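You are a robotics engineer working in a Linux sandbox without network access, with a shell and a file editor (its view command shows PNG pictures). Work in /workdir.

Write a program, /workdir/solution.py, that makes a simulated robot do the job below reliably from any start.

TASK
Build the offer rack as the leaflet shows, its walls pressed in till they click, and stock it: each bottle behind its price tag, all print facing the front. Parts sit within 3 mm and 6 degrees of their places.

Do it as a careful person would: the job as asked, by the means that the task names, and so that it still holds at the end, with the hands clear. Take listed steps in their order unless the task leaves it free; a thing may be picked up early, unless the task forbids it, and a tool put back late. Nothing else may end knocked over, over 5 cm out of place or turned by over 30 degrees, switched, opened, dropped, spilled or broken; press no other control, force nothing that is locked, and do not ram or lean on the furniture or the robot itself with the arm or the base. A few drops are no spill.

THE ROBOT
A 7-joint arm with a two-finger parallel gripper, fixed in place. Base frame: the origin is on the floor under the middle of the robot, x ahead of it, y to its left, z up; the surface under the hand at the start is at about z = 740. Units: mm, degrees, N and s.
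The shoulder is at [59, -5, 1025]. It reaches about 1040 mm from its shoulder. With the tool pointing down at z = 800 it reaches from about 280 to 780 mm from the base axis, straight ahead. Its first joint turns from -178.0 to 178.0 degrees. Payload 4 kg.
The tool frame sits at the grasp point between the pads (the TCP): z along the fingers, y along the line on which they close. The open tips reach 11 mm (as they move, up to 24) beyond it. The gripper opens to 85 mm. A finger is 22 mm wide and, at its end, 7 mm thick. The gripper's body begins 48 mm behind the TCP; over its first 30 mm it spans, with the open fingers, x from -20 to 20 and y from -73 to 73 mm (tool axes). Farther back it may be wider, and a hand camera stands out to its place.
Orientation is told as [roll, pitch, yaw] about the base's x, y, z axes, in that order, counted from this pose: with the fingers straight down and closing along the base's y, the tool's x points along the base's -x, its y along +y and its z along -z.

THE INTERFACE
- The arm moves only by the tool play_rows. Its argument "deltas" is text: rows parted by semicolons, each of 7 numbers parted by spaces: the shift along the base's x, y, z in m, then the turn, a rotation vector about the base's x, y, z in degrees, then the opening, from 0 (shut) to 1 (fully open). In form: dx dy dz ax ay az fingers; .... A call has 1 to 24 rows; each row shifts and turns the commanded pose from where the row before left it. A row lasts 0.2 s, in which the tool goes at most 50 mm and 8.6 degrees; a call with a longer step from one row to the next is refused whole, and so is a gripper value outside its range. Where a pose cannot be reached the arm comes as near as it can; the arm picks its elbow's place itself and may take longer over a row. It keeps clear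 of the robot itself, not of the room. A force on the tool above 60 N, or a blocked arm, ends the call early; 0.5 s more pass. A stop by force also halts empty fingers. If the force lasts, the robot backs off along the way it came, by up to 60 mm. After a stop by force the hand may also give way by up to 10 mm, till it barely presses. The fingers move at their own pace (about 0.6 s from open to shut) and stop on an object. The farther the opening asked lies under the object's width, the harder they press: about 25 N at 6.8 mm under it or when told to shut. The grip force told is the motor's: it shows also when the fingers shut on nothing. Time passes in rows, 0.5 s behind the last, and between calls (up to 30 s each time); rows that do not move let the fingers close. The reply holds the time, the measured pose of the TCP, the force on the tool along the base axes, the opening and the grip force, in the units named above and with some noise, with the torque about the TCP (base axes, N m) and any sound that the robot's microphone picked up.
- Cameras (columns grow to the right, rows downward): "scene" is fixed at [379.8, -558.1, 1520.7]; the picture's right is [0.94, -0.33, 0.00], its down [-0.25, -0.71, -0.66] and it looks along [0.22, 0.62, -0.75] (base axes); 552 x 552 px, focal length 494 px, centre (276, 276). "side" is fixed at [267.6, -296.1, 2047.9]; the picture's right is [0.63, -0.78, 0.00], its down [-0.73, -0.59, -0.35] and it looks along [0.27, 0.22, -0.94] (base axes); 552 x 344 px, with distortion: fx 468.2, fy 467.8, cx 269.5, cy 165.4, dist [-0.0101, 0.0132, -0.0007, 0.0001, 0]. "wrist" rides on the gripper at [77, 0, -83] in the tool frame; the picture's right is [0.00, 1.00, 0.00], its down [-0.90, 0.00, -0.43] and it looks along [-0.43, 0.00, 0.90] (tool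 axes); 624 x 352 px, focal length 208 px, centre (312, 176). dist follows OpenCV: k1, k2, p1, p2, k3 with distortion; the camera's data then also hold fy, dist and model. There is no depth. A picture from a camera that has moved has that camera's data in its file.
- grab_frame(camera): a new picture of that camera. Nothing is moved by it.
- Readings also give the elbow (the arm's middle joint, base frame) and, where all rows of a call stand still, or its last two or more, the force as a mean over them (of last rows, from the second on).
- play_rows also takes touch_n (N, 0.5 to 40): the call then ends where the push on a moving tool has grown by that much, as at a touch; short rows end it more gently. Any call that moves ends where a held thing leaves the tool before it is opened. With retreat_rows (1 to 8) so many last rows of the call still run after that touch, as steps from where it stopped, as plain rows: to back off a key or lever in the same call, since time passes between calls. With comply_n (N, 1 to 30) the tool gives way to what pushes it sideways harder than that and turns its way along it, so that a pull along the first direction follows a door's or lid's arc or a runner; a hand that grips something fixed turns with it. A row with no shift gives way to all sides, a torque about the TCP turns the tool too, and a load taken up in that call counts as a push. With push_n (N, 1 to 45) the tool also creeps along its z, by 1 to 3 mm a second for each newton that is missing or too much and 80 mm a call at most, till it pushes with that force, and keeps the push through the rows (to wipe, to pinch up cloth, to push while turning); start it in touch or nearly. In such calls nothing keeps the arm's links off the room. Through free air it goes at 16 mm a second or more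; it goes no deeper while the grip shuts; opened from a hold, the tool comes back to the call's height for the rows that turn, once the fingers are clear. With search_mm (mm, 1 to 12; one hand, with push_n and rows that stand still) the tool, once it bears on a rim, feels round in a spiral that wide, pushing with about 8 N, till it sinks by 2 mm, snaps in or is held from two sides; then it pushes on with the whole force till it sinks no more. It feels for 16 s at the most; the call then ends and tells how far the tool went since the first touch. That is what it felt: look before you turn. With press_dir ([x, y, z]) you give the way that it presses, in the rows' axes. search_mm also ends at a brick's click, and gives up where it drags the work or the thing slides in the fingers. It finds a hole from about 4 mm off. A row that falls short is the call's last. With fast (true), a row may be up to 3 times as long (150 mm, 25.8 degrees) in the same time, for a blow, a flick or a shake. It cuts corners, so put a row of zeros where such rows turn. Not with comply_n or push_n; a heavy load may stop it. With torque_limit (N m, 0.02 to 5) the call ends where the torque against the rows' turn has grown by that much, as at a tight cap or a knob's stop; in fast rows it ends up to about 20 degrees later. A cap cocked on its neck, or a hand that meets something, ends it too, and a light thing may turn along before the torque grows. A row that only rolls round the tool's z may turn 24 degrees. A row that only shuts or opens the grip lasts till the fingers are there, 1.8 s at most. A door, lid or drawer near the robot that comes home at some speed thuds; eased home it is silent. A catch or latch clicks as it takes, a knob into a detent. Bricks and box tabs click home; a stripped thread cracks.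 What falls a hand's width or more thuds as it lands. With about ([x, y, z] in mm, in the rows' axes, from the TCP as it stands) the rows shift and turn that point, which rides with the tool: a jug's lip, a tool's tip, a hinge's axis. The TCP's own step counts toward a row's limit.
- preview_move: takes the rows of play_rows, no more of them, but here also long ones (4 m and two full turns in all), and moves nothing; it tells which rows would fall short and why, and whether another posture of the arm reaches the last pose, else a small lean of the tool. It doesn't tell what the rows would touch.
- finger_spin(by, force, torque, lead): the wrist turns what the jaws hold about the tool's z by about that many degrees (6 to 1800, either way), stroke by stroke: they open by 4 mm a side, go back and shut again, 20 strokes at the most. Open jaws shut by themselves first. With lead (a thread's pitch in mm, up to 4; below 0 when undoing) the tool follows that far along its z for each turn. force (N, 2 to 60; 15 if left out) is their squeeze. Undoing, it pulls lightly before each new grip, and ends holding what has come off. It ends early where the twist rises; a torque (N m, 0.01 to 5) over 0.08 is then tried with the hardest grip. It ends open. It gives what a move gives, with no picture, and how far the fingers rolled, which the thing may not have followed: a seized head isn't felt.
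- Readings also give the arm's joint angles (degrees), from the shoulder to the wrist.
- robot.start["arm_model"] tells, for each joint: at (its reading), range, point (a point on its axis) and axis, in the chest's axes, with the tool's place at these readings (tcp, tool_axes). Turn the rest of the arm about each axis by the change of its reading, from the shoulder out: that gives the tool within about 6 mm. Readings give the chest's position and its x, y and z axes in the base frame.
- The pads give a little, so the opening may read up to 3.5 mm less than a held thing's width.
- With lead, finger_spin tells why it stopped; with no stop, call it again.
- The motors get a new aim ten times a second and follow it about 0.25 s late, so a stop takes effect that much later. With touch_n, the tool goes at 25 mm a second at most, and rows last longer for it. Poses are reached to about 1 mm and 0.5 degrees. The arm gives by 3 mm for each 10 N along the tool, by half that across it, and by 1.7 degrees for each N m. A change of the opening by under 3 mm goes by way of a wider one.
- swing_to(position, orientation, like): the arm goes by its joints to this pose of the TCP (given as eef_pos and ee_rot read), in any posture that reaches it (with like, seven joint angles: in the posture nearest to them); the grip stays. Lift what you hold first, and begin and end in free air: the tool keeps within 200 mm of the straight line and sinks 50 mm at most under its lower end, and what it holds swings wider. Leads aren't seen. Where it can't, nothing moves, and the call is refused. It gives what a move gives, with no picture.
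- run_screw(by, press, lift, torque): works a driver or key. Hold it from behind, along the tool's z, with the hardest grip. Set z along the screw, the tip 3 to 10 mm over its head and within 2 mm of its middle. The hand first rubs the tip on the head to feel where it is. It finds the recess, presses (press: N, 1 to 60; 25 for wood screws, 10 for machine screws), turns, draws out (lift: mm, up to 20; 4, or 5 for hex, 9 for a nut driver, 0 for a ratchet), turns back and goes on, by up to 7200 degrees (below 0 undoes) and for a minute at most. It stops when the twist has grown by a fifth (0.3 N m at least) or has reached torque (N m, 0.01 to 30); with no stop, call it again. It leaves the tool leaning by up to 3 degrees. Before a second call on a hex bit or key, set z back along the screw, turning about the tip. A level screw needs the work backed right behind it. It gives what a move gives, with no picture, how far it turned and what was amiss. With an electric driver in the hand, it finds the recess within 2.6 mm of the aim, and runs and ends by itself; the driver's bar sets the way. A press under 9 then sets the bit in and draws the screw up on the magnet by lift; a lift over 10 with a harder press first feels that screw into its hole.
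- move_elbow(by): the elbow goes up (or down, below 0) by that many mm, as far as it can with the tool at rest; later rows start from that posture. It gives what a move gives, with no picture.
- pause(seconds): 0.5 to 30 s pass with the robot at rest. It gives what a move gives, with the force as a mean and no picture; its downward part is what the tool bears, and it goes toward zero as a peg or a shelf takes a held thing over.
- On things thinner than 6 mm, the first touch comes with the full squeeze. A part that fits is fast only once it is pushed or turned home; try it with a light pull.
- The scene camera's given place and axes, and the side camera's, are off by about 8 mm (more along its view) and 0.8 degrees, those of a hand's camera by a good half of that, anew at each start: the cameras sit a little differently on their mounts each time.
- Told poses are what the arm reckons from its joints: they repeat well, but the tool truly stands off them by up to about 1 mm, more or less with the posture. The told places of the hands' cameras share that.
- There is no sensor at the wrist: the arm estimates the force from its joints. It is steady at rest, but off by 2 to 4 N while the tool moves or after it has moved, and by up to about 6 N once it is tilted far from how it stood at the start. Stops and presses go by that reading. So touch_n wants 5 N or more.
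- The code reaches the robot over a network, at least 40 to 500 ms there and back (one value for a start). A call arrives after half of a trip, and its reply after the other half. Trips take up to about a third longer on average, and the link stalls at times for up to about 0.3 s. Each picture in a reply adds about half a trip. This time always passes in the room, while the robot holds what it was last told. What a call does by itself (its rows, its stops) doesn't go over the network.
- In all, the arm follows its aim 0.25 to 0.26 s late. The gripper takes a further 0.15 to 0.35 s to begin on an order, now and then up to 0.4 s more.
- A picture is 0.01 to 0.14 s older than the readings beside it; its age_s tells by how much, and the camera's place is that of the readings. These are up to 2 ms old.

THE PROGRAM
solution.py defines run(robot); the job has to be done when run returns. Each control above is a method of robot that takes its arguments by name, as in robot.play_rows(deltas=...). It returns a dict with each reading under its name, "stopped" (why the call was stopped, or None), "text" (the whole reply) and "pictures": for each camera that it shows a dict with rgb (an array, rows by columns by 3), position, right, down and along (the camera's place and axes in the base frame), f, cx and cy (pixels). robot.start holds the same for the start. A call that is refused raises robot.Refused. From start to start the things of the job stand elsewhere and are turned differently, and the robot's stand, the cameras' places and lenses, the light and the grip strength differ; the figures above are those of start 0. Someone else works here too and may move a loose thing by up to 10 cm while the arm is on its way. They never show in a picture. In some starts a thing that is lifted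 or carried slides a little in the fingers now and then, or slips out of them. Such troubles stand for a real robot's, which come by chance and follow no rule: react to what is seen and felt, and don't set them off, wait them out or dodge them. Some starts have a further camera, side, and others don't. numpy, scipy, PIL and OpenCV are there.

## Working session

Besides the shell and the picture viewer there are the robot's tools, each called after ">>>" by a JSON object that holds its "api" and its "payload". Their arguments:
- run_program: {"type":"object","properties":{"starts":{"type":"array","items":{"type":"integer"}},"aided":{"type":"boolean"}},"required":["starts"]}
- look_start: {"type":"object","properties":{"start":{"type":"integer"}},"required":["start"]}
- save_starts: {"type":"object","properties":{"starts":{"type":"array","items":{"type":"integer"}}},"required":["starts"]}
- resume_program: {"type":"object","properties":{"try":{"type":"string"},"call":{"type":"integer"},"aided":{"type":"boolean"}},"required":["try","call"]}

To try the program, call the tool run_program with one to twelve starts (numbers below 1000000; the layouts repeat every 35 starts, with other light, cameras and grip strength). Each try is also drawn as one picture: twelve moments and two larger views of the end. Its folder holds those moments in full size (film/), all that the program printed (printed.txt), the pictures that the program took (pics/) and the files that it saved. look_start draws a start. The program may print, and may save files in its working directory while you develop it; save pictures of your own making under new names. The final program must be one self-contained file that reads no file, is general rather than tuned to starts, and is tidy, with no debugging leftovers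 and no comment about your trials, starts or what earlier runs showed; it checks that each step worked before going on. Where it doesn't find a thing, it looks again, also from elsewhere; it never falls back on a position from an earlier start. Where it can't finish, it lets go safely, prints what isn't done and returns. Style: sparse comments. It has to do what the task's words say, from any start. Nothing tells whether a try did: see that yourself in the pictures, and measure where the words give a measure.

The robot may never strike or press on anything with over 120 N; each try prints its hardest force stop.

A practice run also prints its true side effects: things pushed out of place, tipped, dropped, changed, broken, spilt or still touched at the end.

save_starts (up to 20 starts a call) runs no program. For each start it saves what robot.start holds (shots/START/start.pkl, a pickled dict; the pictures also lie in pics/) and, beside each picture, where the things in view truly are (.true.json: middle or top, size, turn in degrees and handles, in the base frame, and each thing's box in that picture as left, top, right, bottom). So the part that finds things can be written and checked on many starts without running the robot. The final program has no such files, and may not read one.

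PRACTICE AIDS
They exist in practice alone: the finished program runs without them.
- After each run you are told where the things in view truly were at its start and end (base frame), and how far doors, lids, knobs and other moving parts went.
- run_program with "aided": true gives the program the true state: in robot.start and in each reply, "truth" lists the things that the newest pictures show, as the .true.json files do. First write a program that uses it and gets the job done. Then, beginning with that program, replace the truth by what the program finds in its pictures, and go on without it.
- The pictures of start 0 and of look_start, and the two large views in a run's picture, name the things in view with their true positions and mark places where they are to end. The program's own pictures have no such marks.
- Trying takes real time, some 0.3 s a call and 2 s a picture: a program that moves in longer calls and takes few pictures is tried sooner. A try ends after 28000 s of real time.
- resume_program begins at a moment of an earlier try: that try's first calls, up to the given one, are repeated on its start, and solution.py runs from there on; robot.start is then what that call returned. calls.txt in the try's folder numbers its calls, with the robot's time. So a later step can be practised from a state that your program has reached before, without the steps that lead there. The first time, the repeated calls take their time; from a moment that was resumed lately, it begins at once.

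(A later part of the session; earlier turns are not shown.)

```bash
cd /workdir && cat src/a_geometry.py src/b_shapes.py src/c_kin.py
```

```text
"""Build and stock the offer rack, guided by the wrist camera. Units: mm, degrees, N."""
from collections import Counter, defaultdict
from dataclasses import dataclass, replace
from functools import cached_property, lru_cache, partial, reduce
from heapq import heappop, heappush
from itertools import count, islice, pairwise, product
from operator import attrgetter, itemgetter

import cv2
import numpy as np
from scipy.ndimage import gaussian_filter1d, maximum_filter1d
from scipy.spatial import ConvexHull, cKDTree
from scipy.spatial.transform import Rotation

TABLE = 740.0
UP = np.array([0.0, 0.0, 1.0])
TOOL_DOWN = np.diag([-1.0, 1.0, -1.0])


def wrap(angle, period=360):
    return (angle + period / 2) % period - period / 2


def rot(axis, angle):
    c, s = np.cos(np.radians(angle)), np.sin(np.radians(angle))
    i, j = (axis + 1) % 3, (axis + 2) % 3
    m = np.zeros(np.shape(angle) + (3, 3))
    m[..., axis, axis] = 1
    m[..., i, i] = m[..., j, j] = c
    m[..., j, i], m[..., i, j] = s, -s
    return m


def unit(v):
    return v / (np.linalg.norm(v, axis=-1, keepdims=True) + 1e-9)


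def bearing(v):
    return float(np.degrees(np.arctan2(v[1], v[0])))


def roll_pitch_yaw(R):
    yaw = bearing(R[:, 0])
    rest = rot(2, -yaw) @ R
    return [bearing((rest[1, 1], -rest[1, 2])), bearing((rest[0, 0], -rest[2, 0])), yaw]


@dataclass(frozen=True, eq=False)
class Pose:
    p: np.ndarray
    R: np.ndarray

    def __matmul__(self, other):
        return Pose(self.p + self.R @ other.p, self.R @ other.R)

    def inverse(self):
        return Pose(-self.R.T @ self.p, self.R.T)

    def apply(self, points):
        return points @ self.R.T + self.p

    def local(self, points):
        return (points - self.p) @ self.R

    def shifted(self, by):
        return Pose(self.p + by, self.R)

    def raised(self, by):
        return self.shifted(by * UP)

    def step_to(self, other):
        turn = Rotation.from_matrix(other.R @ self.R.T).as_rotvec(degrees=True)
        return np.r_[other.p - self.p, turn]

    def near(self, other, distance, angle):
        step = self.step_to(other)
        return np.linalg.norm(step[:3]) < distance and np.linalg.norm(step[3:]) < angle

    def stepped(self, step):
        return Pose(self.p + step[:3], Rotation.from_rotvec(step[3:], degrees=True).as_matrix() @ self.R)

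    @property
    def yaw(self):
        return bearing(self.R[:, 0])

    @property
    def lean(self):
        return float(np.degrees(np.arccos(min(1.0, abs(self.R[2, 2])))))


def flat(x, y, yaw, z=TABLE):
    return Pose(np.array([x, y, z], float), rot(2, yaw))


HERE = flat(0, 0, 0, 0)


def dot(a, b):
    return (a * b).sum(-1)


def sheet(corner, u, v, step):
    """Points that cover the parallelogram spanned by u and v."""
    a, b = (np.linspace(0, 1, int(np.linalg.norm(w) / step) + 2) for w in (u, v))
    return (np.add(corner, a[:, None, None] * u) + b[:, None] * v).reshape(-1, 3)


def ring(radius, z, sides=32):
    return radius * rot(2, np.arange(sides) * 360 / sides)[:, :, 0] + z * UP


class Solid:
    """The convex hull of some corners."""

    def __init__(self, corners):
        self.hull = ConvexHull(np.array(list(corners), float))
        self.corners = self.hull.points
        self.planes = np.unique(self.hull.equations.round(4) + 0.0, axis=0).astype(np.float32)

    def hit(self, eye, rays):
        """How far along each ray the solid begins (inf: it is missed)."""
        slope = self.planes[:, :3] @ rays.T.astype(np.float32) + np.float32(1e-9)
        reach = -(self.planes @ np.r_[eye, 1]).astype(np.float32)[:, None] / slope
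        enter, leave = np.where(slope < 0, reach, -np.inf).max(0), np.where(slope > 0, reach, np.inf).min(0)
        return np.where((enter < leave) & (enter > 0), enter, np.inf)

    def distance(self, points):
        """About how far outside the points lie; negative within."""
        return (points @ self.planes[:, :3].T + self.planes[:, 3]).max(-1)

    def creases(self):
        """The ends of each edge and the normals of its two faces."""
        hull = self.hull
        for k, others in enumerate(hull.neighbors):
            for j, other in enumerate(others):
                normals = hull.equations[[k, other], :3]
                if other > k and normals[0] @ normals[1] < 0.9999:
                    yield *self.corners[np.delete(hull.simplices[k], j)], *normals


def box(low, high):
    return Solid(product(*zip(low, high)))


# ---------------------------------------------------------------- the parts
# A part's frame stands under its middle, with x along its length and the print facing -y.

WOOD, FLOOR, WHITE, RED, BLUE, DARK, PURPLE, YELLOW, OTHER = range(9)
FOOT = 10.0
PLINTH_TOP = 22.0
BESIDE_CAP = 36.0


class Shape:
    period, edge_step, creases_show, clicks = 360, 4.0, False, False

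    def paint(self, points):
        return np.full(len(points), self.colour)

    def rests(self):
        """The ways in which it can stand or lie on a level surface."""
        return HERE,

    def lines(self):
        for solid in self.solids:
            yield from solid.creases()

    def distance(self, points):
        return np.min([solid.distance(points) for solid in self.solids], 0)

    @cached_property
    def corners(self):
        return np.vstack([solid.corners for solid in self.solids])

    @cached_property
    def patches(self):
        """Points spread over the surface, in no order, with their outward areas and their paint."""
        facets = np.vstack([solid.corners[solid.hull.simplices] for solid in self.solids])
        normals = np.vstack([solid.hull.equations[:, :3] for solid in self.solids])
        areas = np.linalg.norm(np.cross(facets[:, 1] - facets[:, 0], facets[:, 2] - facets[:, 0]), axis=1) / 2
        k = np.arange(1, 521)
        facet = np.searchsorted(np.cumsum(areas), k * 0.819173 % 1 * areas.sum())
        a, b = np.sqrt(k * 0.671044 % 1), k * 0.549700 % 1
        points = np.einsum("ij,jik->jk", np.array([1 - a, a * b, a * (1 - b)]), facets[facet])
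        plain = (self.distance(points + 0.3 * normals[facet]) > 0) & (self.paint(points) != OTHER)
        return points[plain], normals[facet[plain]] * areas.sum() / len(k), self.paint(points[plain])

    @cached_property
    def area(self):
        return np.linalg.norm(self.patches[1], axis=1).sum()

    @cached_property
    def edges(self):
        """Points along the edges, each with the edge's direction and the normals on its two sides."""
        found = []
        for start, end, a, b in self.lines():
            steps = max(1, round(np.linalg.norm(end - start) / self.edge_step))
            found += [(start + (k + 0.5) / steps * (end - start), unit(end - start), a, b) for k in range(steps)]
        return np.array(found).transpose(1, 0, 2)


class Plate(Shape):
    """A wall or a price tag: a thin plate on a wider foot."""

    def __init__(self, name, colour, length, height, thick, foot, bite, chamfer=0, panel=None):
        self.name, self.colour, self.panel = name, colour, panel
        self.length, self.height, self.thick, self.foot = length, height, thick, foot
        self.bite, self.chamfer = bite, chamfer
        self.period = 360 if panel else 180
        self.clicks = length > 100
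        self.radius = length / 2
        self.edge_step = min(length / 20, 4.0)
        self.width = thick
        self.open_gap, self.lift = 22, 62 if chamfer else 42
        self.release_gap = 14 if self.clicks else 8
        outline = (self.radius, FOOT), (self.radius, height - chamfer), (self.radius - chamfer, height)
        self.solids = (Solid((sx * x, sy * thick / 2, z) for (x, z), sx, sy in product(outline, (-1, 1), (-1, 1))),
                       box((-foot[0] / 2, -foot[1] / 2, 0), (foot[0] / 2, foot[1] / 2, FOOT + 0.2)))
        face = sheet((-length / 2, 0, FOOT), (length, 0, 0), (0, 0, height - FOOT), 6)
        face = face[length / 2 - abs(face[:, 0]) + height - face[:, 2] >= chamfer - 1]
        top = sheet((-foot[0] / 2, -foot[1] / 2, FOOT), (foot[0], 0, 0), (0, foot[1], 0), 8)
        side = np.array([0, thick / 2, 0])
        self.skin = np.vstack([face + side, face - side, top, top * (1, 1, 0)])

    def paint(self, points):
        colour, top = self.panel or (self.colour, 0)
        x, y, z = points.T
        printed = (y < 0.1 - self.thick / 2) & (z > FOOT + 1) & (abs(x) < self.radius - 1)
        title = printed & (abs(x) < 0.65 * self.radius) & (z < self.height - 1) & bool(self.panel)
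        return np.where(printed & (z < top), colour, np.where(title, OTHER, self.colour))

    def rests(self):
        tilt = 90 + np.degrees(np.arctan2((self.foot[1] - self.thick) / 2, self.height - FOOT))
        lying = Pose(np.array([0, self.height / 2, self.foot[1] / 2 + 1]), rot(0, tilt))
        return (HERE, lying, lying @ HALF_TURN)[:3 if self.panel else 2]

    def holds(self):
        """Tool poses in the part's frame, each with a measure of how poor a hold it is."""
        offsets = (0, -12, 12, -25, 25, -38, 38) if self.clicks else (0, -10, 10)
        for flip, tilt, x in product((0, 180), range(-64, 65, 8), offsets):
            if abs(x) > self.foot[0] / 2 - 9:
                continue
            R = rot(1, tilt) @ rot(2, flip) @ TOOL_DOWN
            tip = np.array([x + 9 * R[0, 2], 0, self.height - self.bite + 11 * abs(R[2, 0])])
            tool = Pose(tip - tip_reach(self.thick) * R[:, 2], R)
            if hand_clearance(tool, self.open_gap, self.skin, first=3) > 6:
                yield tool, (tilt / 26) ** 2 + (x / 22) ** 2

    def foot_holds(self):
        """Holds across the height of the foot for a plate that lies, each with a measure of how poor it is."""
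        end = min(self.foot[0] / 2 + 2, BESIDE_CAP)
        for side, x, flip, skew in product((1, -1), (end, -end), (0, 180), (0, 20, -20) if self.length > 120 else (0,)):
            R = rot(2, skew) @ rot(0, -90 * side) @ rot(2, flip) @ TOOL_DOWN
            tip = np.array([x, side * (self.thick / 2 + 11 * abs(R[0, 2])), FOOT / 2])
            yield Pose(tip - tip_reach(FOOT) * R[:, 2], R), abs(skew) / 8


class Bottle(Shape):
    height, radius = 85.0, 24.5
    width, open_gap, release_gap, lift, bite = 40, 60, 47, 94, 18
    body = (23.5, 0), (24.5, 3), (24.5, 62), (23, 65), (19, 67)
    cap = (19.2, 67), (19.2, 85)
    solids = tuple(Solid(np.vstack([ring(r, z) for r, z in profile])) for profile in (body, cap))
    skin = np.vstack([ring(24.5, z, 24) for z in range(0, 61, 10)] + [ring(r, z, 24) for r, z in (*cap, (20, 76), (10, 85))])

    def __init__(self, name, colour, title):
        self.name, self.colour = name, colour
        # The label's light print: from and to which angle and height, and how light.
        self.blocks = ((-title, title, 40, 52, 0.9), (-46, 46, 28, 36, 0.6), (-32, 32, 19, 24, 0.5),
                       (-160, -75, 19, 51, 0.2), (71, 119, 19, 51, 0.2), (129, 176, 17, 41, 1.0))

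    def rests(self):
        lying = Pose(np.array([0, self.height / 2, self.radius]), rot(0, 90))
        return HERE, lying

    def paint(self, points):
        bands = np.array([WHITE, YELLOW, self.colour, WHITE, YELLOW, self.colour])
        return bands[np.searchsorted((5, 15, 55, 67.5, 74), points[:, 2])]

    def holds(self):
        """The hand always leans: square to the bottle, it may drag that aside as it opens."""
        for turn, tilt in product(range(0, 360, 15), filter(None, range(-50, 91, 10))):
            R = rot(2, turn) @ rot(1, tilt) @ TOOL_DOWN
            higher = 2 * abs(R[2, 0])
            yield Pose((78 + higher) * UP - (tip_reach(self.width) - 11 + higher) * R[:, 2], R), min((tilt / 20) ** 2, abs(tilt) / 14)


class Plinth(Shape):
    name, colour, edge_step, creases_show = "plinth", WHITE, 7.0, True
    size, height, radius = (152.0, 172.0), PLINTH_TOP, 115.0
    pockets = ((0, 63.5, 111.2, 23.2), (0, -48, 111.2, 13.2),
               (-59, 7.5, 13.2, 77.4), (0, 7.5, 13.2, 77.4), (59, 7.5, 13.2, 77.4),
               (-29.5, -69.2, 41.2, 13.2), (29.5, -69.2, 41.2, 13.2))
    solids = box((-76, -86, 0), (76, 86, PLINTH_TOP)),
    skin = sheet((-76, -86, PLINTH_TOP), (152, 0, 0), (0, 172, 0), 8)

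    def lines(self):
        yield from super().lines()
        for x, y, width, depth in self.pockets:
            rim = np.array([(x + a * width / 2, y + b * depth / 2, PLINTH_TOP) for a, b in ((-1, -1), (1, -1), (1, 1), (-1, 1))])
            for start, end in zip(rim, np.roll(rim, 1, 0)):
                yield start, end, UP, UP


class Rack(Shape):
    """The plinth together with what has been put on it."""
    name, colour, edge_step = "rack", WHITE, 7.0
    height, radius, skin = Plinth.height, Plinth.radius, Plinth.skin

    def __init__(self, parts):
        parts = Thing(PLINTH, HERE, HERE), *parts
        self.pieces = [(part.shape, part.place, solid) for part in parts for solid in part.shape.solids]
        self.solids = [Solid(place.apply(solid.corners)) for _, place, solid in self.pieces]

    def paint(self, points):
        nearest = np.argmin([solid.distance(points) for solid in self.solids], 0)
        return np.choose(nearest, [shape.paint(place.local(points)) for shape, place, _ in self.pieces])


class Leaflet(Shape):
    """The leaning board on its base sheet; its frame stands under the middle of its lower edge."""
    name, colour, edge_step = "leaflet", WHITE, 10.0
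    height, radius = 265.0, 250.0
    solids = (Solid((x, y, z) for x in (-210, 210) for y, z in ((0, 2), (4, 0), (152, 265), (156, 263))),
              box((-210, 2, 0), (210, 190, 3)))
    skin = np.vstack([sheet((-210, 0, 0), (420, 0, 0), (0, 152, 265), 10),
                      sheet((-210, 190, 0), (420, 0, 0), (0, -38, 265), 20)])


class Table(Shape):
    name, colour = "table", WOOD

    def __init__(self, outline):
        self.solids = Solid(np.vstack([outline - 0.5 * UP, outline - 20 * UP])),
        self.outline = cv2.convexHull(outline[:, :2].astype(np.float32))[:, 0]

    def inland(self, point):
        """How far the point lies within the edge."""
        return cv2.pointPolygonTest(self.outline, point[:2].tolist(), True)


PLINTH, LEAFLET = Plinth(), Leaflet()
HEADER = Plate("header board", RED, 128, 188, 3, (110, 22), bite=42, panel=(WHITE, 132))
FENCE = Plate("front fence", BLUE, 128, 44, 4, (110, 12), bite=28)
DIVIDER = Plate("divider", DARK, 105, 56, 4, (76.4, 12), bite=33, chamfer=16)
IRON_TAG = Plate("iron price tag", RED, 54, 36, 3, (40, 12), bite=21, panel=(YELLOW, 26.5))
LUTEIN_TAG = Plate("lutein price tag", PURPLE, 54, 36, 3, (40, 12), bite=21, panel=(YELLOW, 26.5))
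IRON, LUTEIN = Bottle("iron bottle", RED, 26), Bottle("lutein bottle", PURPLE, 38)

# The leaflet's steps, each with its place in the plinth's frame.
SEAT = PLINTH_TOP - FOOT
STEPS = (
    (HEADER, flat(0, 63.5, 0, SEAT)),
    (FENCE, flat(0, -48, 0, SEAT)),
    (DIVIDER, flat(0, 7.5, 90, SEAT)),
    (DIVIDER, flat(-59, 7.5, 90, SEAT)),
    (DIVIDER, flat(59, 7.5, 90, SEAT)),
    (IRON_TAG, flat(-29.5, -69.2, 0, SEAT)),
    (LUTEIN_TAG, flat(29.5, -69.2, 0, SEAT)),
    (IRON, flat(-29.5, 34.5, 0, PLINTH_TOP)),
    (IRON, flat(-29.5, -19.5, 0, PLINTH_TOP)),
    (LUTEIN, flat(29.5, 34.5, 0, PLINTH_TOP)),
    (LUTEIN, flat(29.5, -19.5, 0, PLINTH_TOP)),
)
HALF_TURN = flat(0, 0, 180, 0)

# The shifts and turns, along the base's axes, in which a pose may be unknown.
LEVEL, FREE = np.array([1, 1, 0, 0, 0, 1.0]), np.ones(6)


@dataclass(eq=False)
class Thing:
    shape: Shape
    pose: Pose
    place: Pose = None
    askew: bool = False

    @property
    def skin(self):
        return self.pose.apply(self.shape.skin)

    @property
    def upright(self):
        return not self.askew and self.pose.R[2, 2] > 0.99

    @property
    def freedom(self):
        round_about = isinstance(self.shape, Bottle) and self.upright
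        return FREE if self.askew else LEVEL * (1, 1, 1, 1, 1, not round_about)

    @property
    def middle(self):
        return self.pose.apply(self.shape.height / 2 * UP)

    def tumbled(self, R):
        """The thing turned about its middle, in its own axes."""
        middle = self.shape.height / 2 * UP
        return Thing(self.shape, self.pose @ Pose(middle - R @ middle, R), askew=True)

    def levelled(self):
        """The thing as it would be if it had sunk into each of its rests on the table."""
        for rest in self.shape.rests():
            axis = 0 if rest is HERE else 2
            level = Thing(self.shape, flat(0, 0, bearing(self.pose.R[:, axis]) - bearing(rest.R[:, axis])) @ rest)
            yield replace(level, pose=level.pose.shifted((self.middle - level.middle) * (1, 1, 0)))


def ways(shape, pose):
    """The poses that look the same as this one."""
    return [pose, pose @ HALF_TURN] if shape.period == 180 else [pose]


@lru_cache(maxsize=None)
def holds(shape):
    return sorted(shape.holds(), key=lambda hold: hold[1])

# ---------------------------------------------------------------- arm and hand model

SHOULDER = np.array([60.0, 0.0, 1024.7])
UPPER_ARM, FOREARM, HAND = 420.8, 314.4, 309.5
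CAMERA = Pose(np.array([77.0, 0, -83]), rot(1, -25.5) @ rot(2, 90))
JOINT_LIMITS = np.array([175, 126, 175, 145, 175, 117, 175.0])
JOINT_COMFORT = np.array([20, 20, 20, 8, 20, 14, 20.0])
SWIVELS = np.array([0, 12, -12, 25, -25, 38, -38, 52, -52, 66, -66.0])


def forward(q):
    """Tool pose and elbow place at the joint angles q."""
    upper = rot(2, q[0]) @ rot(1, q[1])
    fore = upper @ rot(2, -q[2]) @ rot(1, q[3])
    tool = fore @ rot(2, -q[4]) @ rot(1, q[5]) @ rot(2, 180 - q[6])
    elbow = SHOULDER + UPPER_ARM * upper[:, 2]
    return Pose(elbow + FOREARM * fore[:, 2] + HAND * tool[:, 2], tool), elbow


@lru_cache(maxsize=256)
def postures(pose):
    """Joint angles for each elbow swivel and wrist side, and how awkward they are (inf: out of range)."""
    reach = pose.p - HAND * pose.R[:, 2] - SHOULDER
    span = np.linalg.norm(reach)
    if not 200 < span < UPPER_ARM + FOREARM - 4:
        return np.zeros((2 * len(SWIVELS), 7)), np.full(2 * len(SWIVELS), np.inf)
    line = reach / span
    side = unit(np.cross(UP, line))
    along = (span ** 2 + UPPER_ARM ** 2 - FOREARM ** 2) / (2 * span)
    a = np.radians(SWIVELS)[:, None]
    elbow = along * line + np.sqrt(UPPER_ARM ** 2 - along ** 2) * (np.cos(a) * np.cross(line, side) + np.sin(a) * side)

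    def aim(v):
        return np.degrees([np.arctan2(v[:, 1], v[:, 0]), np.arccos(np.clip(unit(v)[:, 2], -1, 1))])

    q1, q2 = aim(elbow)
    frame = rot(2, q1) @ rot(1, q2)
    q3, q4 = aim(np.einsum("nij,ni->nj", frame, reach - elbow))
    frame = frame @ rot(2, q3) @ rot(1, q4)
    q5, q6 = aim(pose.R[:, 2] @ frame)
    frame = frame @ rot(2, q5) @ rot(1, q6)
    q7, _ = aim(pose.R[:, 0] @ frame)
    q = np.r_[np.c_[q1, q2, -q3, q4, -q5, q6, wrap(180 - q7)], np.c_[q1, q2, -q3, q4, wrap(180 - q5), -q6, wrap(-q7)]]
    room, bend = JOINT_LIMITS - abs(q), abs(q[:, 5])
    cost = (np.tile(SWIVELS, 2) / 45) ** 2 + 4 * (np.maximum(0, 1 - room / JOINT_COMFORT) ** 2).sum(1)
    cost += 4 * np.maximum(0, 1 - bend / 30) ** 2 + 4 * np.maximum(0, 1 - q[:, 3] / 35) ** 2
    cost += (q[:, 4] / 120) ** 4 + 1.5 * (q[:, 5] < 0)
    return q, np.where((room.min(1) > 3) & (bend > 8), cost, np.inf)


def posture(*poses):
    """One elbow place that serves all the poses: (awkwardness, joint angles for each)."""
    qs, costs = map(np.array, zip(*map(postures, poses)))
    cost = costs.max(0)
    cost[abs(np.diff(qs, axis=0)).max((0, 2), initial=0) > 60] = np.inf
    best = cost.argmin()
    return cost[best], qs[:, best]


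def tip_reach(gap):
    return 24 - 57.15 * (1 - np.sqrt(1 - ((gap / 2 - 5) / 57.15) ** 2))


def hand_boxes(gap):
    """Boxes (low corner, high corner) in the tool frame; y stands for both sides."""
    tip, g = tip_reach(gap), gap / 2
    return np.array([
        [(-11, g, tip - 38), (11, g + 13, tip)],
        [(-15, g, tip - 52), (15, g + 30, tip - 38)],
        [(-20, 6, -58), (20, min(g + 43, 74), tip - 50)],
        [(-20, 0, -95), (20, 74, -58)],
        [(-20, 0, -105), (20, 43, -48)],
        [(-38, 0, -270), (38, 38, -103)],
        [(-59, 0, -123), (-30, 20, -84)],
        [(35, 0, -128), (102, 17, -83)],
        [(30, 0, -170), (82, 47, -143)],
        [(-48, 0, -355), (48, 48, -262)],
    ])


def hand_points(gap):
    half = np.vstack([np.array(list(product(*(np.linspace(a, b, int((b - a) / 16) + 2) for a, b in zip(*corners)))))
                      for corners in hand_boxes(gap)])
    return np.vstack([half, half * (1, -1, 1)])


def box_distance(boxes, points):
    outside = np.maximum(np.maximum(boxes[:, :1] - points, points - boxes[:, 1:]), 0)
    return np.sqrt((outside ** 2).sum(2).min(initial=1e6))


def hand_clearance(tool, gap, points, first=0):
    """Least distance from the hand to the points; far ones count as 60 mm."""
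    p = tool.local(points)
    p[:, 1] = abs(p[:, 1])
    near = (p[:, 1] < 135) & (abs(p[:, 0] - 20) < 145) & (p[:, 2] < 85)
    return min(60.0, box_distance(hand_boxes(gap)[first:], p[near]))


def hand_bottom(tool, gap, first=0):
    boxes, up = hand_boxes(gap)[first:], tool.R[2]
    lowest = np.minimum(boxes[:, 0] * up, boxes[:, 1] * up)
    lowest[:, 1] = -boxes[:, 1, 1] * abs(up[1])
    return tool.p[2] + lowest.sum(1).min()
```

```bash
cd /workdir && cat src/f_arm.py; cat dev/spy.py | head -100
```

```text
# ---------------------------------------------------------------- arm control


class Mishap(Exception):
    """A step did not go as planned; it may be tried again."""


class Arm:
    def __init__(self, robot):
        self.robot, self.reply = robot, robot.start
        self.aim, self.gap = self.pose, 85.0
        self.part = self.hold = self.width = self.origin = None
        self.clicked = False

    @property
    def pose(self):
        turn = Rotation.from_euler("xyz", self.reply["ee_rot"], degrees=True).as_matrix()
        return Pose(np.array(self.reply["eef_pos"], float), turn @ TOOL_DOWN)

    @property
    def joints(self):
        return np.array(self.reply["joint angles"], float)

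    @property
    def opening(self):
        return float(self.reply["finger_gap"])

    def holding(self, width):
        return max(1.2, width - 6) < self.opening < width + 3

    def note(self, reply):
        self.reply, part = reply, self.part
        self.clicked |= any(word in str(reply.get("heard", "")) for word in ("snap", "click"))
        if reply["stopped"]:
            self.aim = self.pose
        if part:
            part.pose = self.pose @ self.hold.inverse()
            if not self.holding(self.width):
                self.part = None
                part.pose = self.origin if part.pose.near(self.origin, HOVER + 10, 10) else flat(*part.pose.p[:2], part.pose.yaw)
                raise Mishap(f"the {part.shape.name} slipped out of the fingers")

    def rows(self, steps, **options):
        text = ";".join(" ".join(f"{v:.6f}" for v in (*step[:3] / 1000, *step[3:], self.gap / 85)) for step in steps)
        self.note(self.robot.play_rows(deltas=text, **options))
        return self.reply["stopped"]

    def still(self, rows=1, **options):
        return self.rows([np.zeros(6)] * rows, **options)

    def grip(self, gap):
        if abs(gap - self.gap) >= 3:
            self.gap = gap
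            self.still()

    def follow(self, way, pace=36, **options):
        """Straight from pose to pose; returns why the arm stopped early, if it did."""
        steps = []
        for a, b in pairwise([self.aim, *way]):
            step = a.step_to(b)
            rows = int(max(np.linalg.norm(step[:3]) / pace, np.linalg.norm(step[3:]) / min(pace, 8))) + 1
            steps += [step / rows] * rows
        for k in range(0, len(steps), 24):
            self.aim = reduce(Pose.stepped, steps[k:k + 24], self.aim)
            if self.rows(steps[k:k + 24], **options) or not self.near(self.aim, 12, 6):
                self.aim = self.pose
                return self.reply["stopped"] or "fell short"
        return None

    def slide(self, goal, pace=36, **options):
        return self.follow([goal], pace, **options)

    def near(self, goal, distance=2.0, angle=1.2):
        return self.pose.near(goal, distance, angle)

    def go(self, goal, pace=36):
        """Straight to the goal through free air."""
        for _ in range(3):
            stopped = self.slide(goal, pace)
            if self.near(goal):
                return
            self.aim = self.pose
            if stopped and np.linalg.norm(self.reply["force"]) > 15:
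                break
        if not self.near(goal, 6, 4):
            raise Mishap("the arm fell short of its pose")

    def approach(self, goal, stages, force, away=UP):
        """Feel the way to the goal, making up for the arm's own error at each stage; returns how far off it ends."""
        error = np.zeros(3)
        for distance in stages:
            if distance < (self.pose.p - goal.p) @ away - 2:
                if self.slide(goal.shifted(distance * away - error), 4, touch_n=force):
                    break
                error = self.pose.p - self.aim.p
                error = np.clip(error - away * (error @ away), -1.5, 1.5)
        return (self.pose.p - goal.p) @ away

    def press(self, force, **options):
        stopped = self.still(5, push_n=force, press_dir=[0, 0, -1], **options)
        self.aim = self.pose
        return stopped or ""

    def resists_pull(self):
        return bool(self.slide(self.aim.raised(6), 2, touch_n=8))

    def withdraw(self, by, away=UP):
        self.slide(self.aim.shifted(by * away), 14)
        self.aim = self.aim if self.near(self.aim) else self.pose

    def jump(self, goal, like):
        reply = self.robot.swing_to(position=goal.p.tolist(), orientation=roll_pitch_yaw(goal.R @ TOOL_DOWN), like=like.tolist())
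        self.aim = goal
        self.note(reply)

    def swing(self, qa, qb, goal=None, depth=0):
        """By the joints from qa to qb, in shorter hops where the robot refuses a long one."""
        goal = goal or forward(qb)[0]
        try:
            self.jump(goal, qb)
        except self.robot.Refused:
            if depth == 3:
                self.go(goal)
            else:
                self.swing(qa, (qa + qb) / 2, None, depth + 1)
                self.swing((qa + qb) / 2, qb, goal, depth + 1)

    def rise(self, route, goal, q_goal):
        """Go up till the swing is clear from the posture that the arm has truly taken; returns the rest of the way."""
        for _ in range(5):
            way = route.find(self.aim, self.joints, goal, q_goal)
            if way is None:
                break
            out, path, into = way
            for pose in out[1:]:
                self.go(pose)
            if not out[1:] or abs(self.joints - path[0]).max() < 8:
                return path, into
            if route.swing_clear(self.joints, path[1]):
                return [self.joints, *path[1:]], into
        raise Mishap("no clear way was found")

    def travel(self, goal, world, then=None):
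        """To any pose by a clear way, in a posture that also suits the pose `then`."""
        cost, qs = posture(goal, then or goal)
        if not np.isfinite(cost):
            cost, qs = posture(goal)
        if not np.isfinite(cost):
            raise Mishap("a pose is out of reach")
        route = Route(world, min(85.0, self.opening), self.part, self.hold)
        step = self.aim.step_to(goal)
        if (abs(qs[0] - self.joints).max() < 32 and np.linalg.norm(step[:2]) < 170
                and route.line_clear(self.aim, goal)):
            return self.go(goal)
        if way := self.part and route.carry(self.aim, self.joints, goal, qs[0]):
            if not self.follow(way) and self.near(goal, 10, 6):
                return self.go(goal)
            self.aim = self.pose
        path, into = self.rise(route, goal, qs[0])
        for k in range(1, len(path)):
            self.swing(path[k - 1], path[k], into[0] if k == len(path) - 1 else None)
        for pose in into:
            if not self.near(pose):
                self.go(pose)


import pickle, time, traceback
KIND={'rack plinth':PLINTH,'red header board':HEADER,'blue front fence':FENCE,'grey divider':DIVIDER,'brown price tag':IRON_TAG,'purple price tag':LUTEIN_TAG,'small iron bottle':IRON,'small lutein bottle':LUTEIN,'leaflet':LEAFLET}
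REC=[];LAST={'truth':[]};LOG=open('log.txt','w')
def say(*a): print(*a,file=LOG,flush=True)
def tpose(t):
    p=flat(*t['centre'][:2],t['yaw']+(90 if 'div' in t['name'] else 0),t['centre'][2]-t['size'][2]/2)
    return p@flat(0,-96.5,0,0) if t['name']=='leaflet' else p
def err(th):
    c=[t for t in LAST['truth'] if KIND.get(t['name']) is th.shape]
    t=min(c,key=lambda t:np.linalg.norm(t['centre']-th.middle),default=None)
    if t is None: return f'{th.shape.name} unseen'
    if th.shape is LEAFLET: return f'leaflet {(th.pose.p-tpose(t).p).round().tolist()}'
    tilt=np.degrees(np.arccos(np.clip(th.pose.R[2,2],-1,1)))
    return f"{th.shape.name} at {th.middle.round().astype(int).tolist()} e{(th.middle-t['centre']).round(1).tolist()} yaw {wrap(th.pose.yaw-tpose(t).yaw,th.shape.period):.1f} tilt {tilt:.0f}/{t['tilt']}{' askew' if th.askew else ''}"
class Spy:
    def __init__(s,r): s.r=r;s.start=r.start;s.Refused=r.Refused;REC.append(('start',{k:v for k,v in r.start.items() if k!='pictures'}))
    def __getattr__(s,n):
        def f(**k):
            try: r=getattr(s.r,n)(**k)
            except s.r.Refused as e: say(f'{len(REC)} {n} REFUSED {e}');REC.append((n,str(e)));raise
            keep={a:b for a,b in r.items() if a!='pictures'}
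            if n=='grab_frame':
                LAST['truth']=r.get('truth',[]);pic=dict(r['pictures']['wrist']);pic['rgb']=cv2.imencode('.png',np.asarray(pic['rgb']))[1];keep['pictures']={'wrist':pic}
                say(len(REC),'PIC')
            elif 't' in r:
                who='<'.join(fr.name for fr in traceback.extract_stack()[::-1][1:8] if fr.name not in('slide','still','w','g','rows','jump'))
                say(f"{len(REC)} t{r['t']} {who} { {a:b for a,b in k.items() if a not in('deltas','position','orientation','like','press_dir')} or ''} {r['eef_pos']} {r['ee_rot']} F{r['force']} g{r['finger_gap']}/{r['grasp_force']} q{np.round(r['joint angles']).astype(int).tolist()} {r.get('heard','')} {(r['stopped'] or '').replace('; the commanded pose is now the measured one','').replace('the force on the tool changed by as much as was asked','touch')[:200]}")
            REC.append((n,keep))
            return r
        return f
def hook(cls,name,after):
    orig=getattr(cls,name)
    def w(s,*a,**k):
        try: r=orig(s,*a,**k)
        except Mishap as e: say('# MISHAP in',name,e);raise
        except Exception: say('# ERROR',traceback.format_exc());raise
        after(s,r,*a);return r
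    setattr(cls,name,w)
def off(w,th):
    ds=[(w.plinth.pose@way).inverse()@th.pose for sh,pl in STEPS if sh is th.shape for way in ways(sh,pl)]
    d=min(ds,key=lambda d:np.linalg.norm(d.p)+abs(d.yaw)/100);return f'off {d.p.round(1).tolist()} {d.yaw:.1f}'
def true_offs(T):
    pl=next((tpose(t) for t in T if t['name']=='rack plinth'),None);out=[]
    for sh,place in STEPS if pl else ():
        c=[((pl@place).inverse()@tpose(t),t) for t in T if KIND.get(t['name']) is sh]
        d,t=min(c,key=lambda d:np.linalg.norm(d[0].p),default=(None,None))
        out.append(d and (d.p,wrap(d.yaw,sh.period),t['tilt']))
    return out
def after_accept(s,r,part,n):
    if s.world.over_rack(part.middle):
        k=min(range(11),key=lambda k:np.linalg.norm((s.world.plinth.pose@STEPS[k][1]).p-part.pose.p));t=(true_offs(LAST['truth']) or [None]*11)[k]
        say('# ACCEPT',k,n,bool(r),off(s.world,part),'true',t and (t[0].round(1).tolist(),round(t[1]),t[2]))
hook(Job,'confirm',lambda s,r,v,th:say('# confirm',len(v),err(th)))
hook(Job,'examine',lambda s,r,th,near:say('# examined',len(r),err(th)))
hook(Job,'accept',after_accept)
hook(Job,'take',lambda s,r,th,pick,v:say('# took',th.shape.name,f'lean {pick.hold.lean:.0f} cost {pick.cost:.1f} gap {pick.gap:.0f} foot {pick.by_foot} tipped {pick.entry is not pick.closing}'))
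hook(Job,'drag',lambda s,r,th,m:say('# dragged',th.shape.name,m.stroke.round().tolist(),f'cost {m.cost:.0f} lean {m.pick.entry.lean:.0f}'))
hook(Job,'advance',lambda s,r,*a:None)
hook(Job,'recover',lambda s,r:None)
hook(World,'find_all',lambda s,r,v:say('# found',len(v),'missing',[x.name for x in r],*['\n#   '+err(t) for t in s.things if not t.place]))
hook(World,'turn_by_label',lambda s,r,v,th:r or say('# label unread',len(v)))
SNAP=[]
def snap(kind,job_or_world,views,thing):
    w=getattr(job_or_world,'world',job_or_world);P=lambda p:p and (p.p,p.R)
    SNAP.append(dict(kind=kind,call=len(REC),views=[(v.number,P(v.tool),v.gap) for v in views],thing=w.things.index(thing) if thing in w.things else None,
        held=w.things.index(JOB[0].arm.part) if JOB[0].arm.part in w.things else None,
        things=[(t.shape.name,P(t.pose),P(t.place),t.askew) for t in w.things],table=w.table and w.table.shape.corners[:len(w.table.shape.corners)//2]+0.5*UP,top=w.top,mount=P(w.mount),tint=w.tint,clutter=w.clutter.astype('f4'),room=w.room.astype('f4')))
JOB=[]
def before(cls,name,f):
    orig=getattr(cls,name)
    def w(s,*a,**k): f(s,*a);return orig(s,*a,**k)
    setattr(cls,name,w)
before(Job,'confirm',lambda s,v,th:snap('confirm',s,v,th))
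before(World,'find_all',lambda s,v:snap('survey',s,v,None))
hook(Job,'look',lambda s,r:setattr(r,'number',len(REC)-1))
def run(robot):
    t0=time.time();job=Job(Spy(robot));JOB.append(job)
    try: job.run()
    except Exception as e: print('ERR',repr(e)[:300],[f.name for f in traceback.extract_tb(e.__traceback__)])
    try:
        job.look();o=true_offs(LAST['truth'])
        print('offs',' '.join('?' if t is None else f'{np.linalg.norm(t[0]):.1f}/{t[1]:.0f}' for t in o[5:]),'walls',round(max([np.linalg.norm(t[0]) for t in o[:5] if t],default=-1),1),end=' ')
    except Exception as e: print(repr(e))
    pickle.dump(REC,open('rec2.pkl','wb'));pickle.dump(SNAP,open('snap.pkl','wb'))
    print('real',round(time.time()-t0),'cpu',round(time.process_time()),'pics',sum(n=='grab_frame' for n,_ in REC))
```

>>> {"api": "run_program", "payload": {"starts": [239,215,218,222,226,230,233,236], "aided": true}}

```text
start 239: the program ran to its end; ended at 1442 s after 601 calls; force stops 0; side effects: none; picture: runs/022_start239/film.png
truly, at the start (base frame, mm): rack plinth middle [597.0, 269.0, 751.0], turned 73.0 degrees; brown price tag middle [394.0, -7.0, 758.0], turned -119.0 degrees; small iron bottle middle [441.0, 230.0, 782.0], turned -53.0 degrees; small iron bottle middle [647.0, 26.0, 782.0], turned -138.0 degrees; purple price tag middle [440.0, 96.0, 758.0], turned -102.0 degrees; small lutein bottle middle [545.0, 19.0, 782.0], turned -91.0 degrees; small lutein bottle middle [539.0, 116.0, 782.0], turned -85.0 degrees; grey divider middle [475.0, 423.0, 768.0], turned -70.0 degrees; grey divider middle [459.0, 484.0, 768.0], turned -103.0 degrees; grey divider middle [406.0, 566.0, 768.0], turned -114.0 degrees; blue front fence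 middle [406.0, 327.0, 762.0], turned -145.0 degrees; red header board middle [625.0, 513.0, 834.0], turned -95.0 degrees
truly, at the end (base frame, mm): rack plinth middle [598.0, 266.0, 751.0], turned 73.0 degrees; brown price tag middle [655.0, 218.0, 770.0], turned 73.0 degrees; small iron bottle middle [608.0, 232.0, 805.0], turned 72.0 degrees; small iron bottle middle [557.0, 248.0, 805.0], turned 73.0 degrees; purple price tag middle [672.0, 274.0, 770.0], turned 73.0 degrees; small lutein bottle middle [626.0, 288.0, 805.0], turned 73.0 degrees; small lutein bottle middle [573.0, 305.0, 805.0], turned 73.0 degrees; grey divider middle [573.0, 212.0, 780.0], turned -107.0 degrees; grey divider middle [608.0, 325.0, 780.0], turned 73.0 degrees; grey divider middle [591.0, 269.0, 780.0], turned 73.0 degrees; blue front fence middle [644.0, 253.0, 774.0], turned -107.0 degrees; red header board middle [537.0, 285.0, 846.0], turned 73.0 degrees; short post middle [484.0, -190.0, 784.0], turned -90.0 degrees; long post middle [569.0, -190.0, 809.0], turned -90.0 degrees
the plinth is not where it was
the plinth is not where it was
the divider did not go into its place
The rack is built and stocked.
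offs 0.7/0 0.8/0 0.8/0 0.5/-1 1.1/0 1.0/0 walls 1.0 real 1292 cpu 146 pics 115

start 215: the program ran to its end; ended at 1210 s after 536 calls; force stops 0; side effects: none; picture: runs/022_start215/film.png
truly, at the start (base frame, mm): rack plinth middle [486.0, 134.0, 751.0], turned 102.0 degrees; brown price tag middle [309.0, -153.0, 758.0], turned -178.0 degrees; small iron bottle middle [419.0, -28.0, 782.0], turned -44.0 degrees; small iron bottle middle [560.0, -161.0, 782.0], turned -140.0 degrees; purple price tag middle [336.0, -14.0, 758.0], turned -59.0 degrees; small lutein bottle middle [460.0, -134.0, 782.0], turned -97.0 degrees; small lutein bottle middle [612.0, -40.0, 782.0], turned -57.0 degrees; grey divider middle [454.0, 266.0, 768.0], turned -105.0 degrees; grey divider middle [419.0, 348.0, 768.0], turned -78.0 degrees; grey divider middle [371.0, 405.0, 768.0], turned -75.0 degrees; blue front fence middle [320.0, 242.0, 762.0], turned 115.0 degrees; red header board middle [593.0, 347.0, 834.0], turned -125.0 degrees; leaflet middle [810.0, 216.0, 873.0], turned -91.0 degrees
truly, at the end (base frame, mm): rack plinth middle [485.0, 133.0, 751.0], turned 102.0 degrees; brown price tag middle [559.0, 119.0, 770.0], turned 102.0 degrees; small iron bottle middle [457.0, 97.0, 805.0], turned 105.0 degrees; small iron bottle middle [510.0, 108.0, 805.0], turned 103.0 degrees; purple price tag middle [546.0, 176.0, 770.0], turned 102.0 degrees; small lutein bottle middle [497.0, 166.0, 805.0], turned 101.0 degrees; small lutein bottle middle [446.0, 154.0, 805.0], turned 103.0 degrees; grey divider middle [478.0, 132.0, 780.0], turned -78.0 degrees; grey divider middle [490.0, 74.0, 780.0], turned -78.0 degrees; grey divider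 middle [465.0, 190.0, 780.0], turned -78.0 degrees; blue front fence middle [532.0, 144.0, 774.0], turned 102.0 degrees; red header board middle [423.0, 120.0, 846.0], turned 102.0 degrees; leaflet middle [810.0, 216.0, 873.0], turned -91.0 degrees
the plinth is not where it was
the plinth is not where it was
The rack is built and stocked.
offs 0.5/0 0.6/0 0.6/3 0.6/1 1.2/1 1.1/-1 walls 1.0 real 1040 cpu 116 pics 108

start 218: the program ran to its end; ended at 1248 s after 553 calls; force stops 0; side effects: none; picture: runs/022_start218/film.png
truly, at the start (base frame, mm): rack plinth middle [431.0, 316.0, 751.0], turned 16.0 degrees; brown price tag middle [333.0, 59.0, 758.0], turned -81.0 degrees; small iron bottle middle [435.0, 153.0, 782.0], turned -67.0 degrees; small iron bottle middle [646.0, 143.0, 782.0], turned -140.0 degrees; purple price tag middle [343.0, 149.0, 758.0], turned 174.0 degrees; small lutein bottle middle [523.0, 54.0, 782.0], turned -125.0 degrees; small lutein bottle middle [553.0, 136.0, 782.0], turned -78.0 degrees; grey divider middle [494.0, 493.0, 768.0], turned -84.0 degrees; grey divider middle [365.0, 497.0, 768.0], turned -72.0 degrees; grey divider middle [342.0, 612.0, 768.0], turned -89.0 degrees; blue front fence middle [386.0, 680.0, 762.0], turned -11.0 degrees; red header board middle [503.0, 615.0, 834.0], turned -96.0 degrees; leaflet middle [730.0, 412.0, 873.0], turned -94.0 degrees
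truly, at the end (base frame, mm): rack plinth middle [431.0, 317.0, 751.0], turned 16.0 degrees; brown price tag middle [421.0, 242.0, 770.0], turned 16.0 degrees; small iron bottle middle [393.0, 342.0, 805.0], turned 17.0 degrees; small iron bottle middle [410.0, 290.0, 805.0], turned 16.0 degrees; purple price tag middle [478.0, 258.0, 770.0], turned 16.0 degrees; small lutein bottle middle [451.0, 357.0, 805.0], turned 16.0 degrees; small lutein bottle middle [465.0, 305.0, 805.0], turned 16.0 degrees; grey divider middle [486.0, 340.0, 780.0], turned -164.0 degrees; grey divider middle [429.0, 324.0, 780.0], turned -164.0 degrees; grey divider middle [372.0, 308.0, 780.0], turned 15.0 degrees; blue front fence middle [444.0, 271.0, 774.0], turned -164.0 degrees; red header board middle [414.0, 377.0, 846.0], turned 16.0 degrees; short post middle [434.0, -140.0, 784.0], turned -90.0 degrees; long post middle [519.0, -140.0, 809.0], turned -90.0 degrees; brass bearing middle [344.0, -140.0, 745.0], turned 90.0 degrees; round offer sign middle [614.0, -140.0, 762.0], turned -90.0 degrees
the header board did not go into its place
the iron bottle is not where it was
The rack is built and stocked.
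offs 0.8/0 0.7/0 0.5/1 2.0/0 1.8/0 1.5/0 walls 1.2 real 1130 cpu 119 pics 104

start 222: the program ran to its end; ended at 916 s after 395 calls; force stops 0; side effects: none; picture: runs/022_start222/film.png
truly, at the start (base frame, mm): rack plinth middle [553.0, 242.0, 751.0], turned -51.0 degrees; brown price tag middle [371.0, -52.0, 758.0], turned 12.0 degrees; small iron bottle middle [481.0, 80.0, 782.0], turned -60.0 degrees; small iron bottle middle [624.0, -53.0, 782.0], turned -128.0 degrees; purple price tag middle [408.0, 31.0, 758.0], turned -90.0 degrees; small lutein bottle middle [479.0, -7.0, 782.0], turned 16.0 degrees; small lutein bottle middle [566.0, 48.0, 782.0], turned -80.0 degrees; grey divider middle [416.0, 396.0, 768.0], turned -103.0 degrees; grey divider middle [383.0, 455.0, 768.0], turned -104.0 degrees; grey divider middle [454.0, 558.0, 768.0], turned -104.0 degrees; blue front fence middle [511.0, 445.0, 762.0], turned -84.0 degrees; red header board middle [651.0, 436.0, 834.0], turned -114.0 degrees
truly, at the end (base frame, mm): rack plinth middle [553.0, 243.0, 751.0], turned -51.0 degrees; brown price tag middle [480.0, 222.0, 770.0], turned -51.0 degrees; small iron bottle middle [520.0, 253.0, 805.0], turned -52.0 degrees; small iron bottle middle [561.0, 287.0, 805.0], turned -51.0 degrees; purple price tag middle [518.0, 177.0, 770.0], turned -51.0 degrees; small lutein bottle middle [599.0, 242.0, 805.0], turned -51.0 degrees; small lutein bottle middle [556.0, 207.0, 805.0], turned -49.0 degrees; grey divider middle [596.0, 201.0, 780.0], turned 129.0 degrees; grey divider middle [521.0, 293.0, 780.0], turned -51.0 degrees; grey divider middle [559.0, 247.0, 780.0], turned -51.0 degrees; blue front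 fence middle [515.0, 212.0, 774.0], turned 129.0 degrees; red header board middle [602.0, 282.0, 846.0], turned -51.0 degrees
The rack is built and stocked.
offs 0.8/0 0.5/0 0.8/0 1.1/-1 0.8/0 1.0/2 walls 1.1 real 833 cpu 94 pics 79

start 226: the program ran to its end; ended at 1279 s after 577 calls; force stops 0; side effects: none; picture: runs/022_start226/film.png
truly, at the start (base frame, mm): rack plinth middle [739.0, 227.0, 751.0], turned -101.0 degrees; brown price tag middle [496.0, -73.0, 758.0], turned -64.0 degrees; small iron bottle middle [581.0, 26.0, 782.0], turned 89.0 degrees; small iron bottle middle [770.0, -97.0, 782.0], turned -134.0 degrees; purple price tag middle [451.0, 95.0, 758.0], turned 101.0 degrees; small lutein bottle middle [653.0, -116.0, 782.0], turned -87.0 degrees; small lutein bottle middle [739.0, 16.0, 782.0], turned -112.0 degrees; grey divider middle [502.0, 334.0, 768.0], turned -87.0 degrees; grey divider middle [572.0, 379.0, 768.0], turned -88.0 degrees; grey divider middle [482.0, 480.0, 768.0], turned -114.0 degrees; blue front fence middle [537.0, 149.0, 762.0], turned -92.0 degrees; red header board middle [705.0, 431.0, 834.0], turned -71.0 degrees
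truly, at the end (base frame, mm): rack plinth middle [738.0, 227.0, 751.0], turned -101.0 degrees; brown price tag middle [675.0, 268.0, 770.0], turned -101.0 degrees; small iron bottle middle [724.0, 260.0, 805.0], turned -101.0 degrees; small iron bottle middle [778.0, 251.0, 805.0], turned -99.0 degrees; purple price tag middle [664.0, 211.0, 770.0], turned -101.0 degrees; small lutein bottle middle [714.0, 202.0, 805.0], turned -100.0 degrees; small lutein bottle middle [767.0, 192.0, 805.0], turned -99.0 degrees; grey divider middle [734.0, 167.0, 780.0], turned 79.0 degrees; grey divider middle [756.0, 283.0, 780.0], turned 79.0 degrees; grey divider middle [745.0, 225.0, 780.0], turned 79.0 degrees; blue front fence middle [691.0, 235.0, 774.0], turned 79.0 degrees; red header board middle [800.0, 215.0, 846.0], turned -101.0 degrees
the front fence slipped out of the fingers
the divider did not go into its place
the divider slipped out of the fingers
The rack is built and stocked.
offs 1.4/0 0.5/0 1.8/2 0.8/0 1.1/2 0.9/1 walls 1.2 real 1097 cpu 106 pics 119

start 230: the program ran to its end; ended at 908 s after 399 calls; force stops 0; side effects: none; picture: runs/022_start230/film.png
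truly, at the start (base frame, mm): rack plinth middle [663.0, 322.0, 751.0], turned -83.0 degrees; brown price tag middle [500.0, 91.0, 758.0], turned -100.0 degrees; small iron bottle middle [560.0, 123.0, 782.0], turned -36.0 degrees; small iron bottle middle [770.0, 87.0, 782.0], turned 158.0 degrees; purple price tag middle [410.0, 149.0, 758.0], turned -110.0 degrees; small lutein bottle middle [659.0, 15.0, 782.0], turned 138.0 degrees; small lutein bottle middle [741.0, 172.0, 782.0], turned -79.0 degrees; grey divider middle [503.0, 438.0, 768.0], turned -64.0 degrees; grey divider middle [484.0, 517.0, 768.0], turned -80.0 degrees; grey divider middle [550.0, 573.0, 768.0], turned -100.0 degrees; blue front fence middle [399.0, 596.0, 762.0], turned 82.0 degrees; red header board middle [694.0, 534.0, 834.0], turned -119.0 degrees
truly, at the end (base frame, mm): rack plinth middle [663.0, 322.0, 751.0], turned -84.0 degrees; brown price tag middle [592.0, 344.0, 770.0], turned -83.0 degrees; small iron bottle middle [696.0, 355.0, 805.0], turned -84.0 degrees; small iron bottle middle [641.0, 349.0, 805.0], turned -84.0 degrees; purple price tag middle [598.0, 286.0, 770.0], turned -84.0 degrees; small lutein bottle middle [649.0, 291.0, 805.0], turned -82.0 degrees; small lutein bottle middle [701.0, 297.0, 805.0], turned -83.0 degrees; grey divider middle [671.0, 323.0, 780.0], turned -84.0 degrees; grey divider middle [664.0, 382.0, 780.0], turned -83.0 degrees; grey divider middle [677.0, 265.0, 780.0], turned -84.0 degrees; blue front fence middle [616.0, 317.0, 774.0], turned -83.0 degrees; red header board middle [726.0, 329.0, 846.0], turned -84.0 degrees; short post middle [534.0, -190.0, 784.0], turned -90.0 degrees
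The rack is built and stocked.
offs 0.9/1 0.9/0 1.8/0 0.8/0 1.1/1 2.4/2 walls 1.0 real 826 cpu 77 pics 82

start 233: the program ran to its end; ended at 1240 s after 519 calls; force stops 0; side effects: none; picture: runs/022_start233/film.png
truly, at the start (base frame, mm): rack plinth middle [549.0, 171.0, 751.0], turned 86.0 degrees; brown price tag middle [293.0, -74.0, 758.0], turned -104.0 degrees; small iron bottle middle [422.0, -35.0, 782.0], turned 72.0 degrees; small iron bottle middle [536.0, -130.0, 782.0], turned -122.0 degrees; purple price tag middle [339.0, -70.0, 758.0], turned -89.0 degrees; small lutein bottle middle [416.0, -120.0, 782.0], turned -147.0 degrees; small lutein bottle middle [637.0, 24.0, 782.0], turned -113.0 degrees; grey divider middle [362.0, 283.0, 768.0], turned -108.0 degrees; grey divider middle [365.0, 365.0, 768.0], turned -82.0 degrees; grey divider middle [341.0, 421.0, 768.0], turned -98.0 degrees; blue front fence middle [500.0, 340.0, 762.0], turned -78.0 degrees; red header board middle [575.0, 351.0, 834.0], turned -107.0 degrees
truly, at the end (base frame, mm): rack plinth middle [549.0, 170.0, 751.0], turned 87.0 degrees; brown price tag middle [616.0, 137.0, 770.0], turned 86.0 degrees; small iron bottle middle [513.0, 142.0, 805.0], turned 87.0 degrees; small iron bottle middle [566.0, 139.0, 805.0], turned 88.0 degrees; purple price tag middle [619.0, 196.0, 770.0], turned 87.0 degrees; small lutein bottle middle [516.0, 201.0, 805.0], turned 88.0 degrees; small lutein bottle middle [569.0, 198.0, 805.0], turned 85.0 degrees; grey divider middle [541.0, 171.0, 780.0], turned 87.0 degrees; grey divider middle [545.0, 230.0, 780.0], turned -93.0 degrees; grey divider middle [538.0, 112.0, 780.0], turned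 87.0 degrees; blue front fence middle [597.0, 168.0, 774.0], turned -93.0 degrees; red header board middle [486.0, 174.0, 846.0], turned 86.0 degrees; leaflet middle [803.0, 19.0, 873.0], turned -86.0 degrees
the plinth is not where it was
the plinth is not where it was
The rack is built and stocked.
offs 0.6/-1 0.7/0 0.6/0 1.2/1 0.6/1 1.2/-2 walls 0.8 real 1082 cpu 120 pics 105

start 236: the program ran to its end; ended at 900 s after 438 calls; force stops 0; side effects: none; picture: runs/022_start236/film.png
truly, at the start (base frame, mm): rack plinth middle [611.0, 315.0, 751.0], turned -72.0 degrees; brown price tag middle [354.0, -2.0, 758.0], turned -88.0 degrees; small iron bottle middle [455.0, 116.0, 782.0], turned -97.0 degrees; small iron bottle middle [687.0, 73.0, 782.0], turned -106.0 degrees; purple price tag middle [393.0, 140.0, 758.0], turned -59.0 degrees; small lutein bottle middle [526.0, 3.0, 782.0], turned -114.0 degrees; small lutein bottle middle [538.0, 113.0, 782.0], turned 29.0 degrees; grey divider middle [399.0, 405.0, 768.0], turned -76.0 degrees; grey divider middle [383.0, 509.0, 768.0], turned -76.0 degrees; grey divider middle [441.0, 605.0, 768.0], turned -57.0 degrees; blue front fence middle [418.0, 261.0, 762.0], turned 113.0 degrees; red header board middle [600.0, 575.0, 834.0], turned -108.0 degrees
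truly, at the end (base frame, mm): rack plinth middle [611.0, 315.0, 751.0], turned -72.0 degrees; brown price tag middle [536.0, 321.0, 770.0], turned -72.0 degrees; small iron bottle middle [582.0, 336.0, 805.0], turned -70.0 degrees; small iron bottle middle [634.0, 352.0, 805.0], turned -71.0 degrees; purple price tag middle [554.0, 265.0, 770.0], turned -72.0 degrees; small lutein bottle middle [603.0, 279.0, 805.0], turned -71.0 degrees; small lutein bottle middle [653.0, 297.0, 805.0], turned -71.0 degrees; grey divider middle [618.0, 317.0, 780.0], turned 108.0 degrees; grey divider middle [600.0, 373.0, 780.0], turned -72.0 degrees; grey divider middle [636.0, 261.0, 780.0], turned -72.0 degrees; blue front fence middle [565.0, 300.0, 774.0], turned 108.0 degrees; red header board middle [671.0, 334.0, 846.0], turned -72.0 degrees; short post middle [484.0, -190.0, 784.0], turned -90.0 degrees; long post middle [569.0, -190.0, 809.0], turned -90.0 degrees
the divider slipped out of the fingers
The rack is built and stocked.
offs 0.7/0 0.6/0 1.9/1 1.8/2 0.8/1 2.4/1 walls 0.7 real 828 cpu 91 pics 91
```

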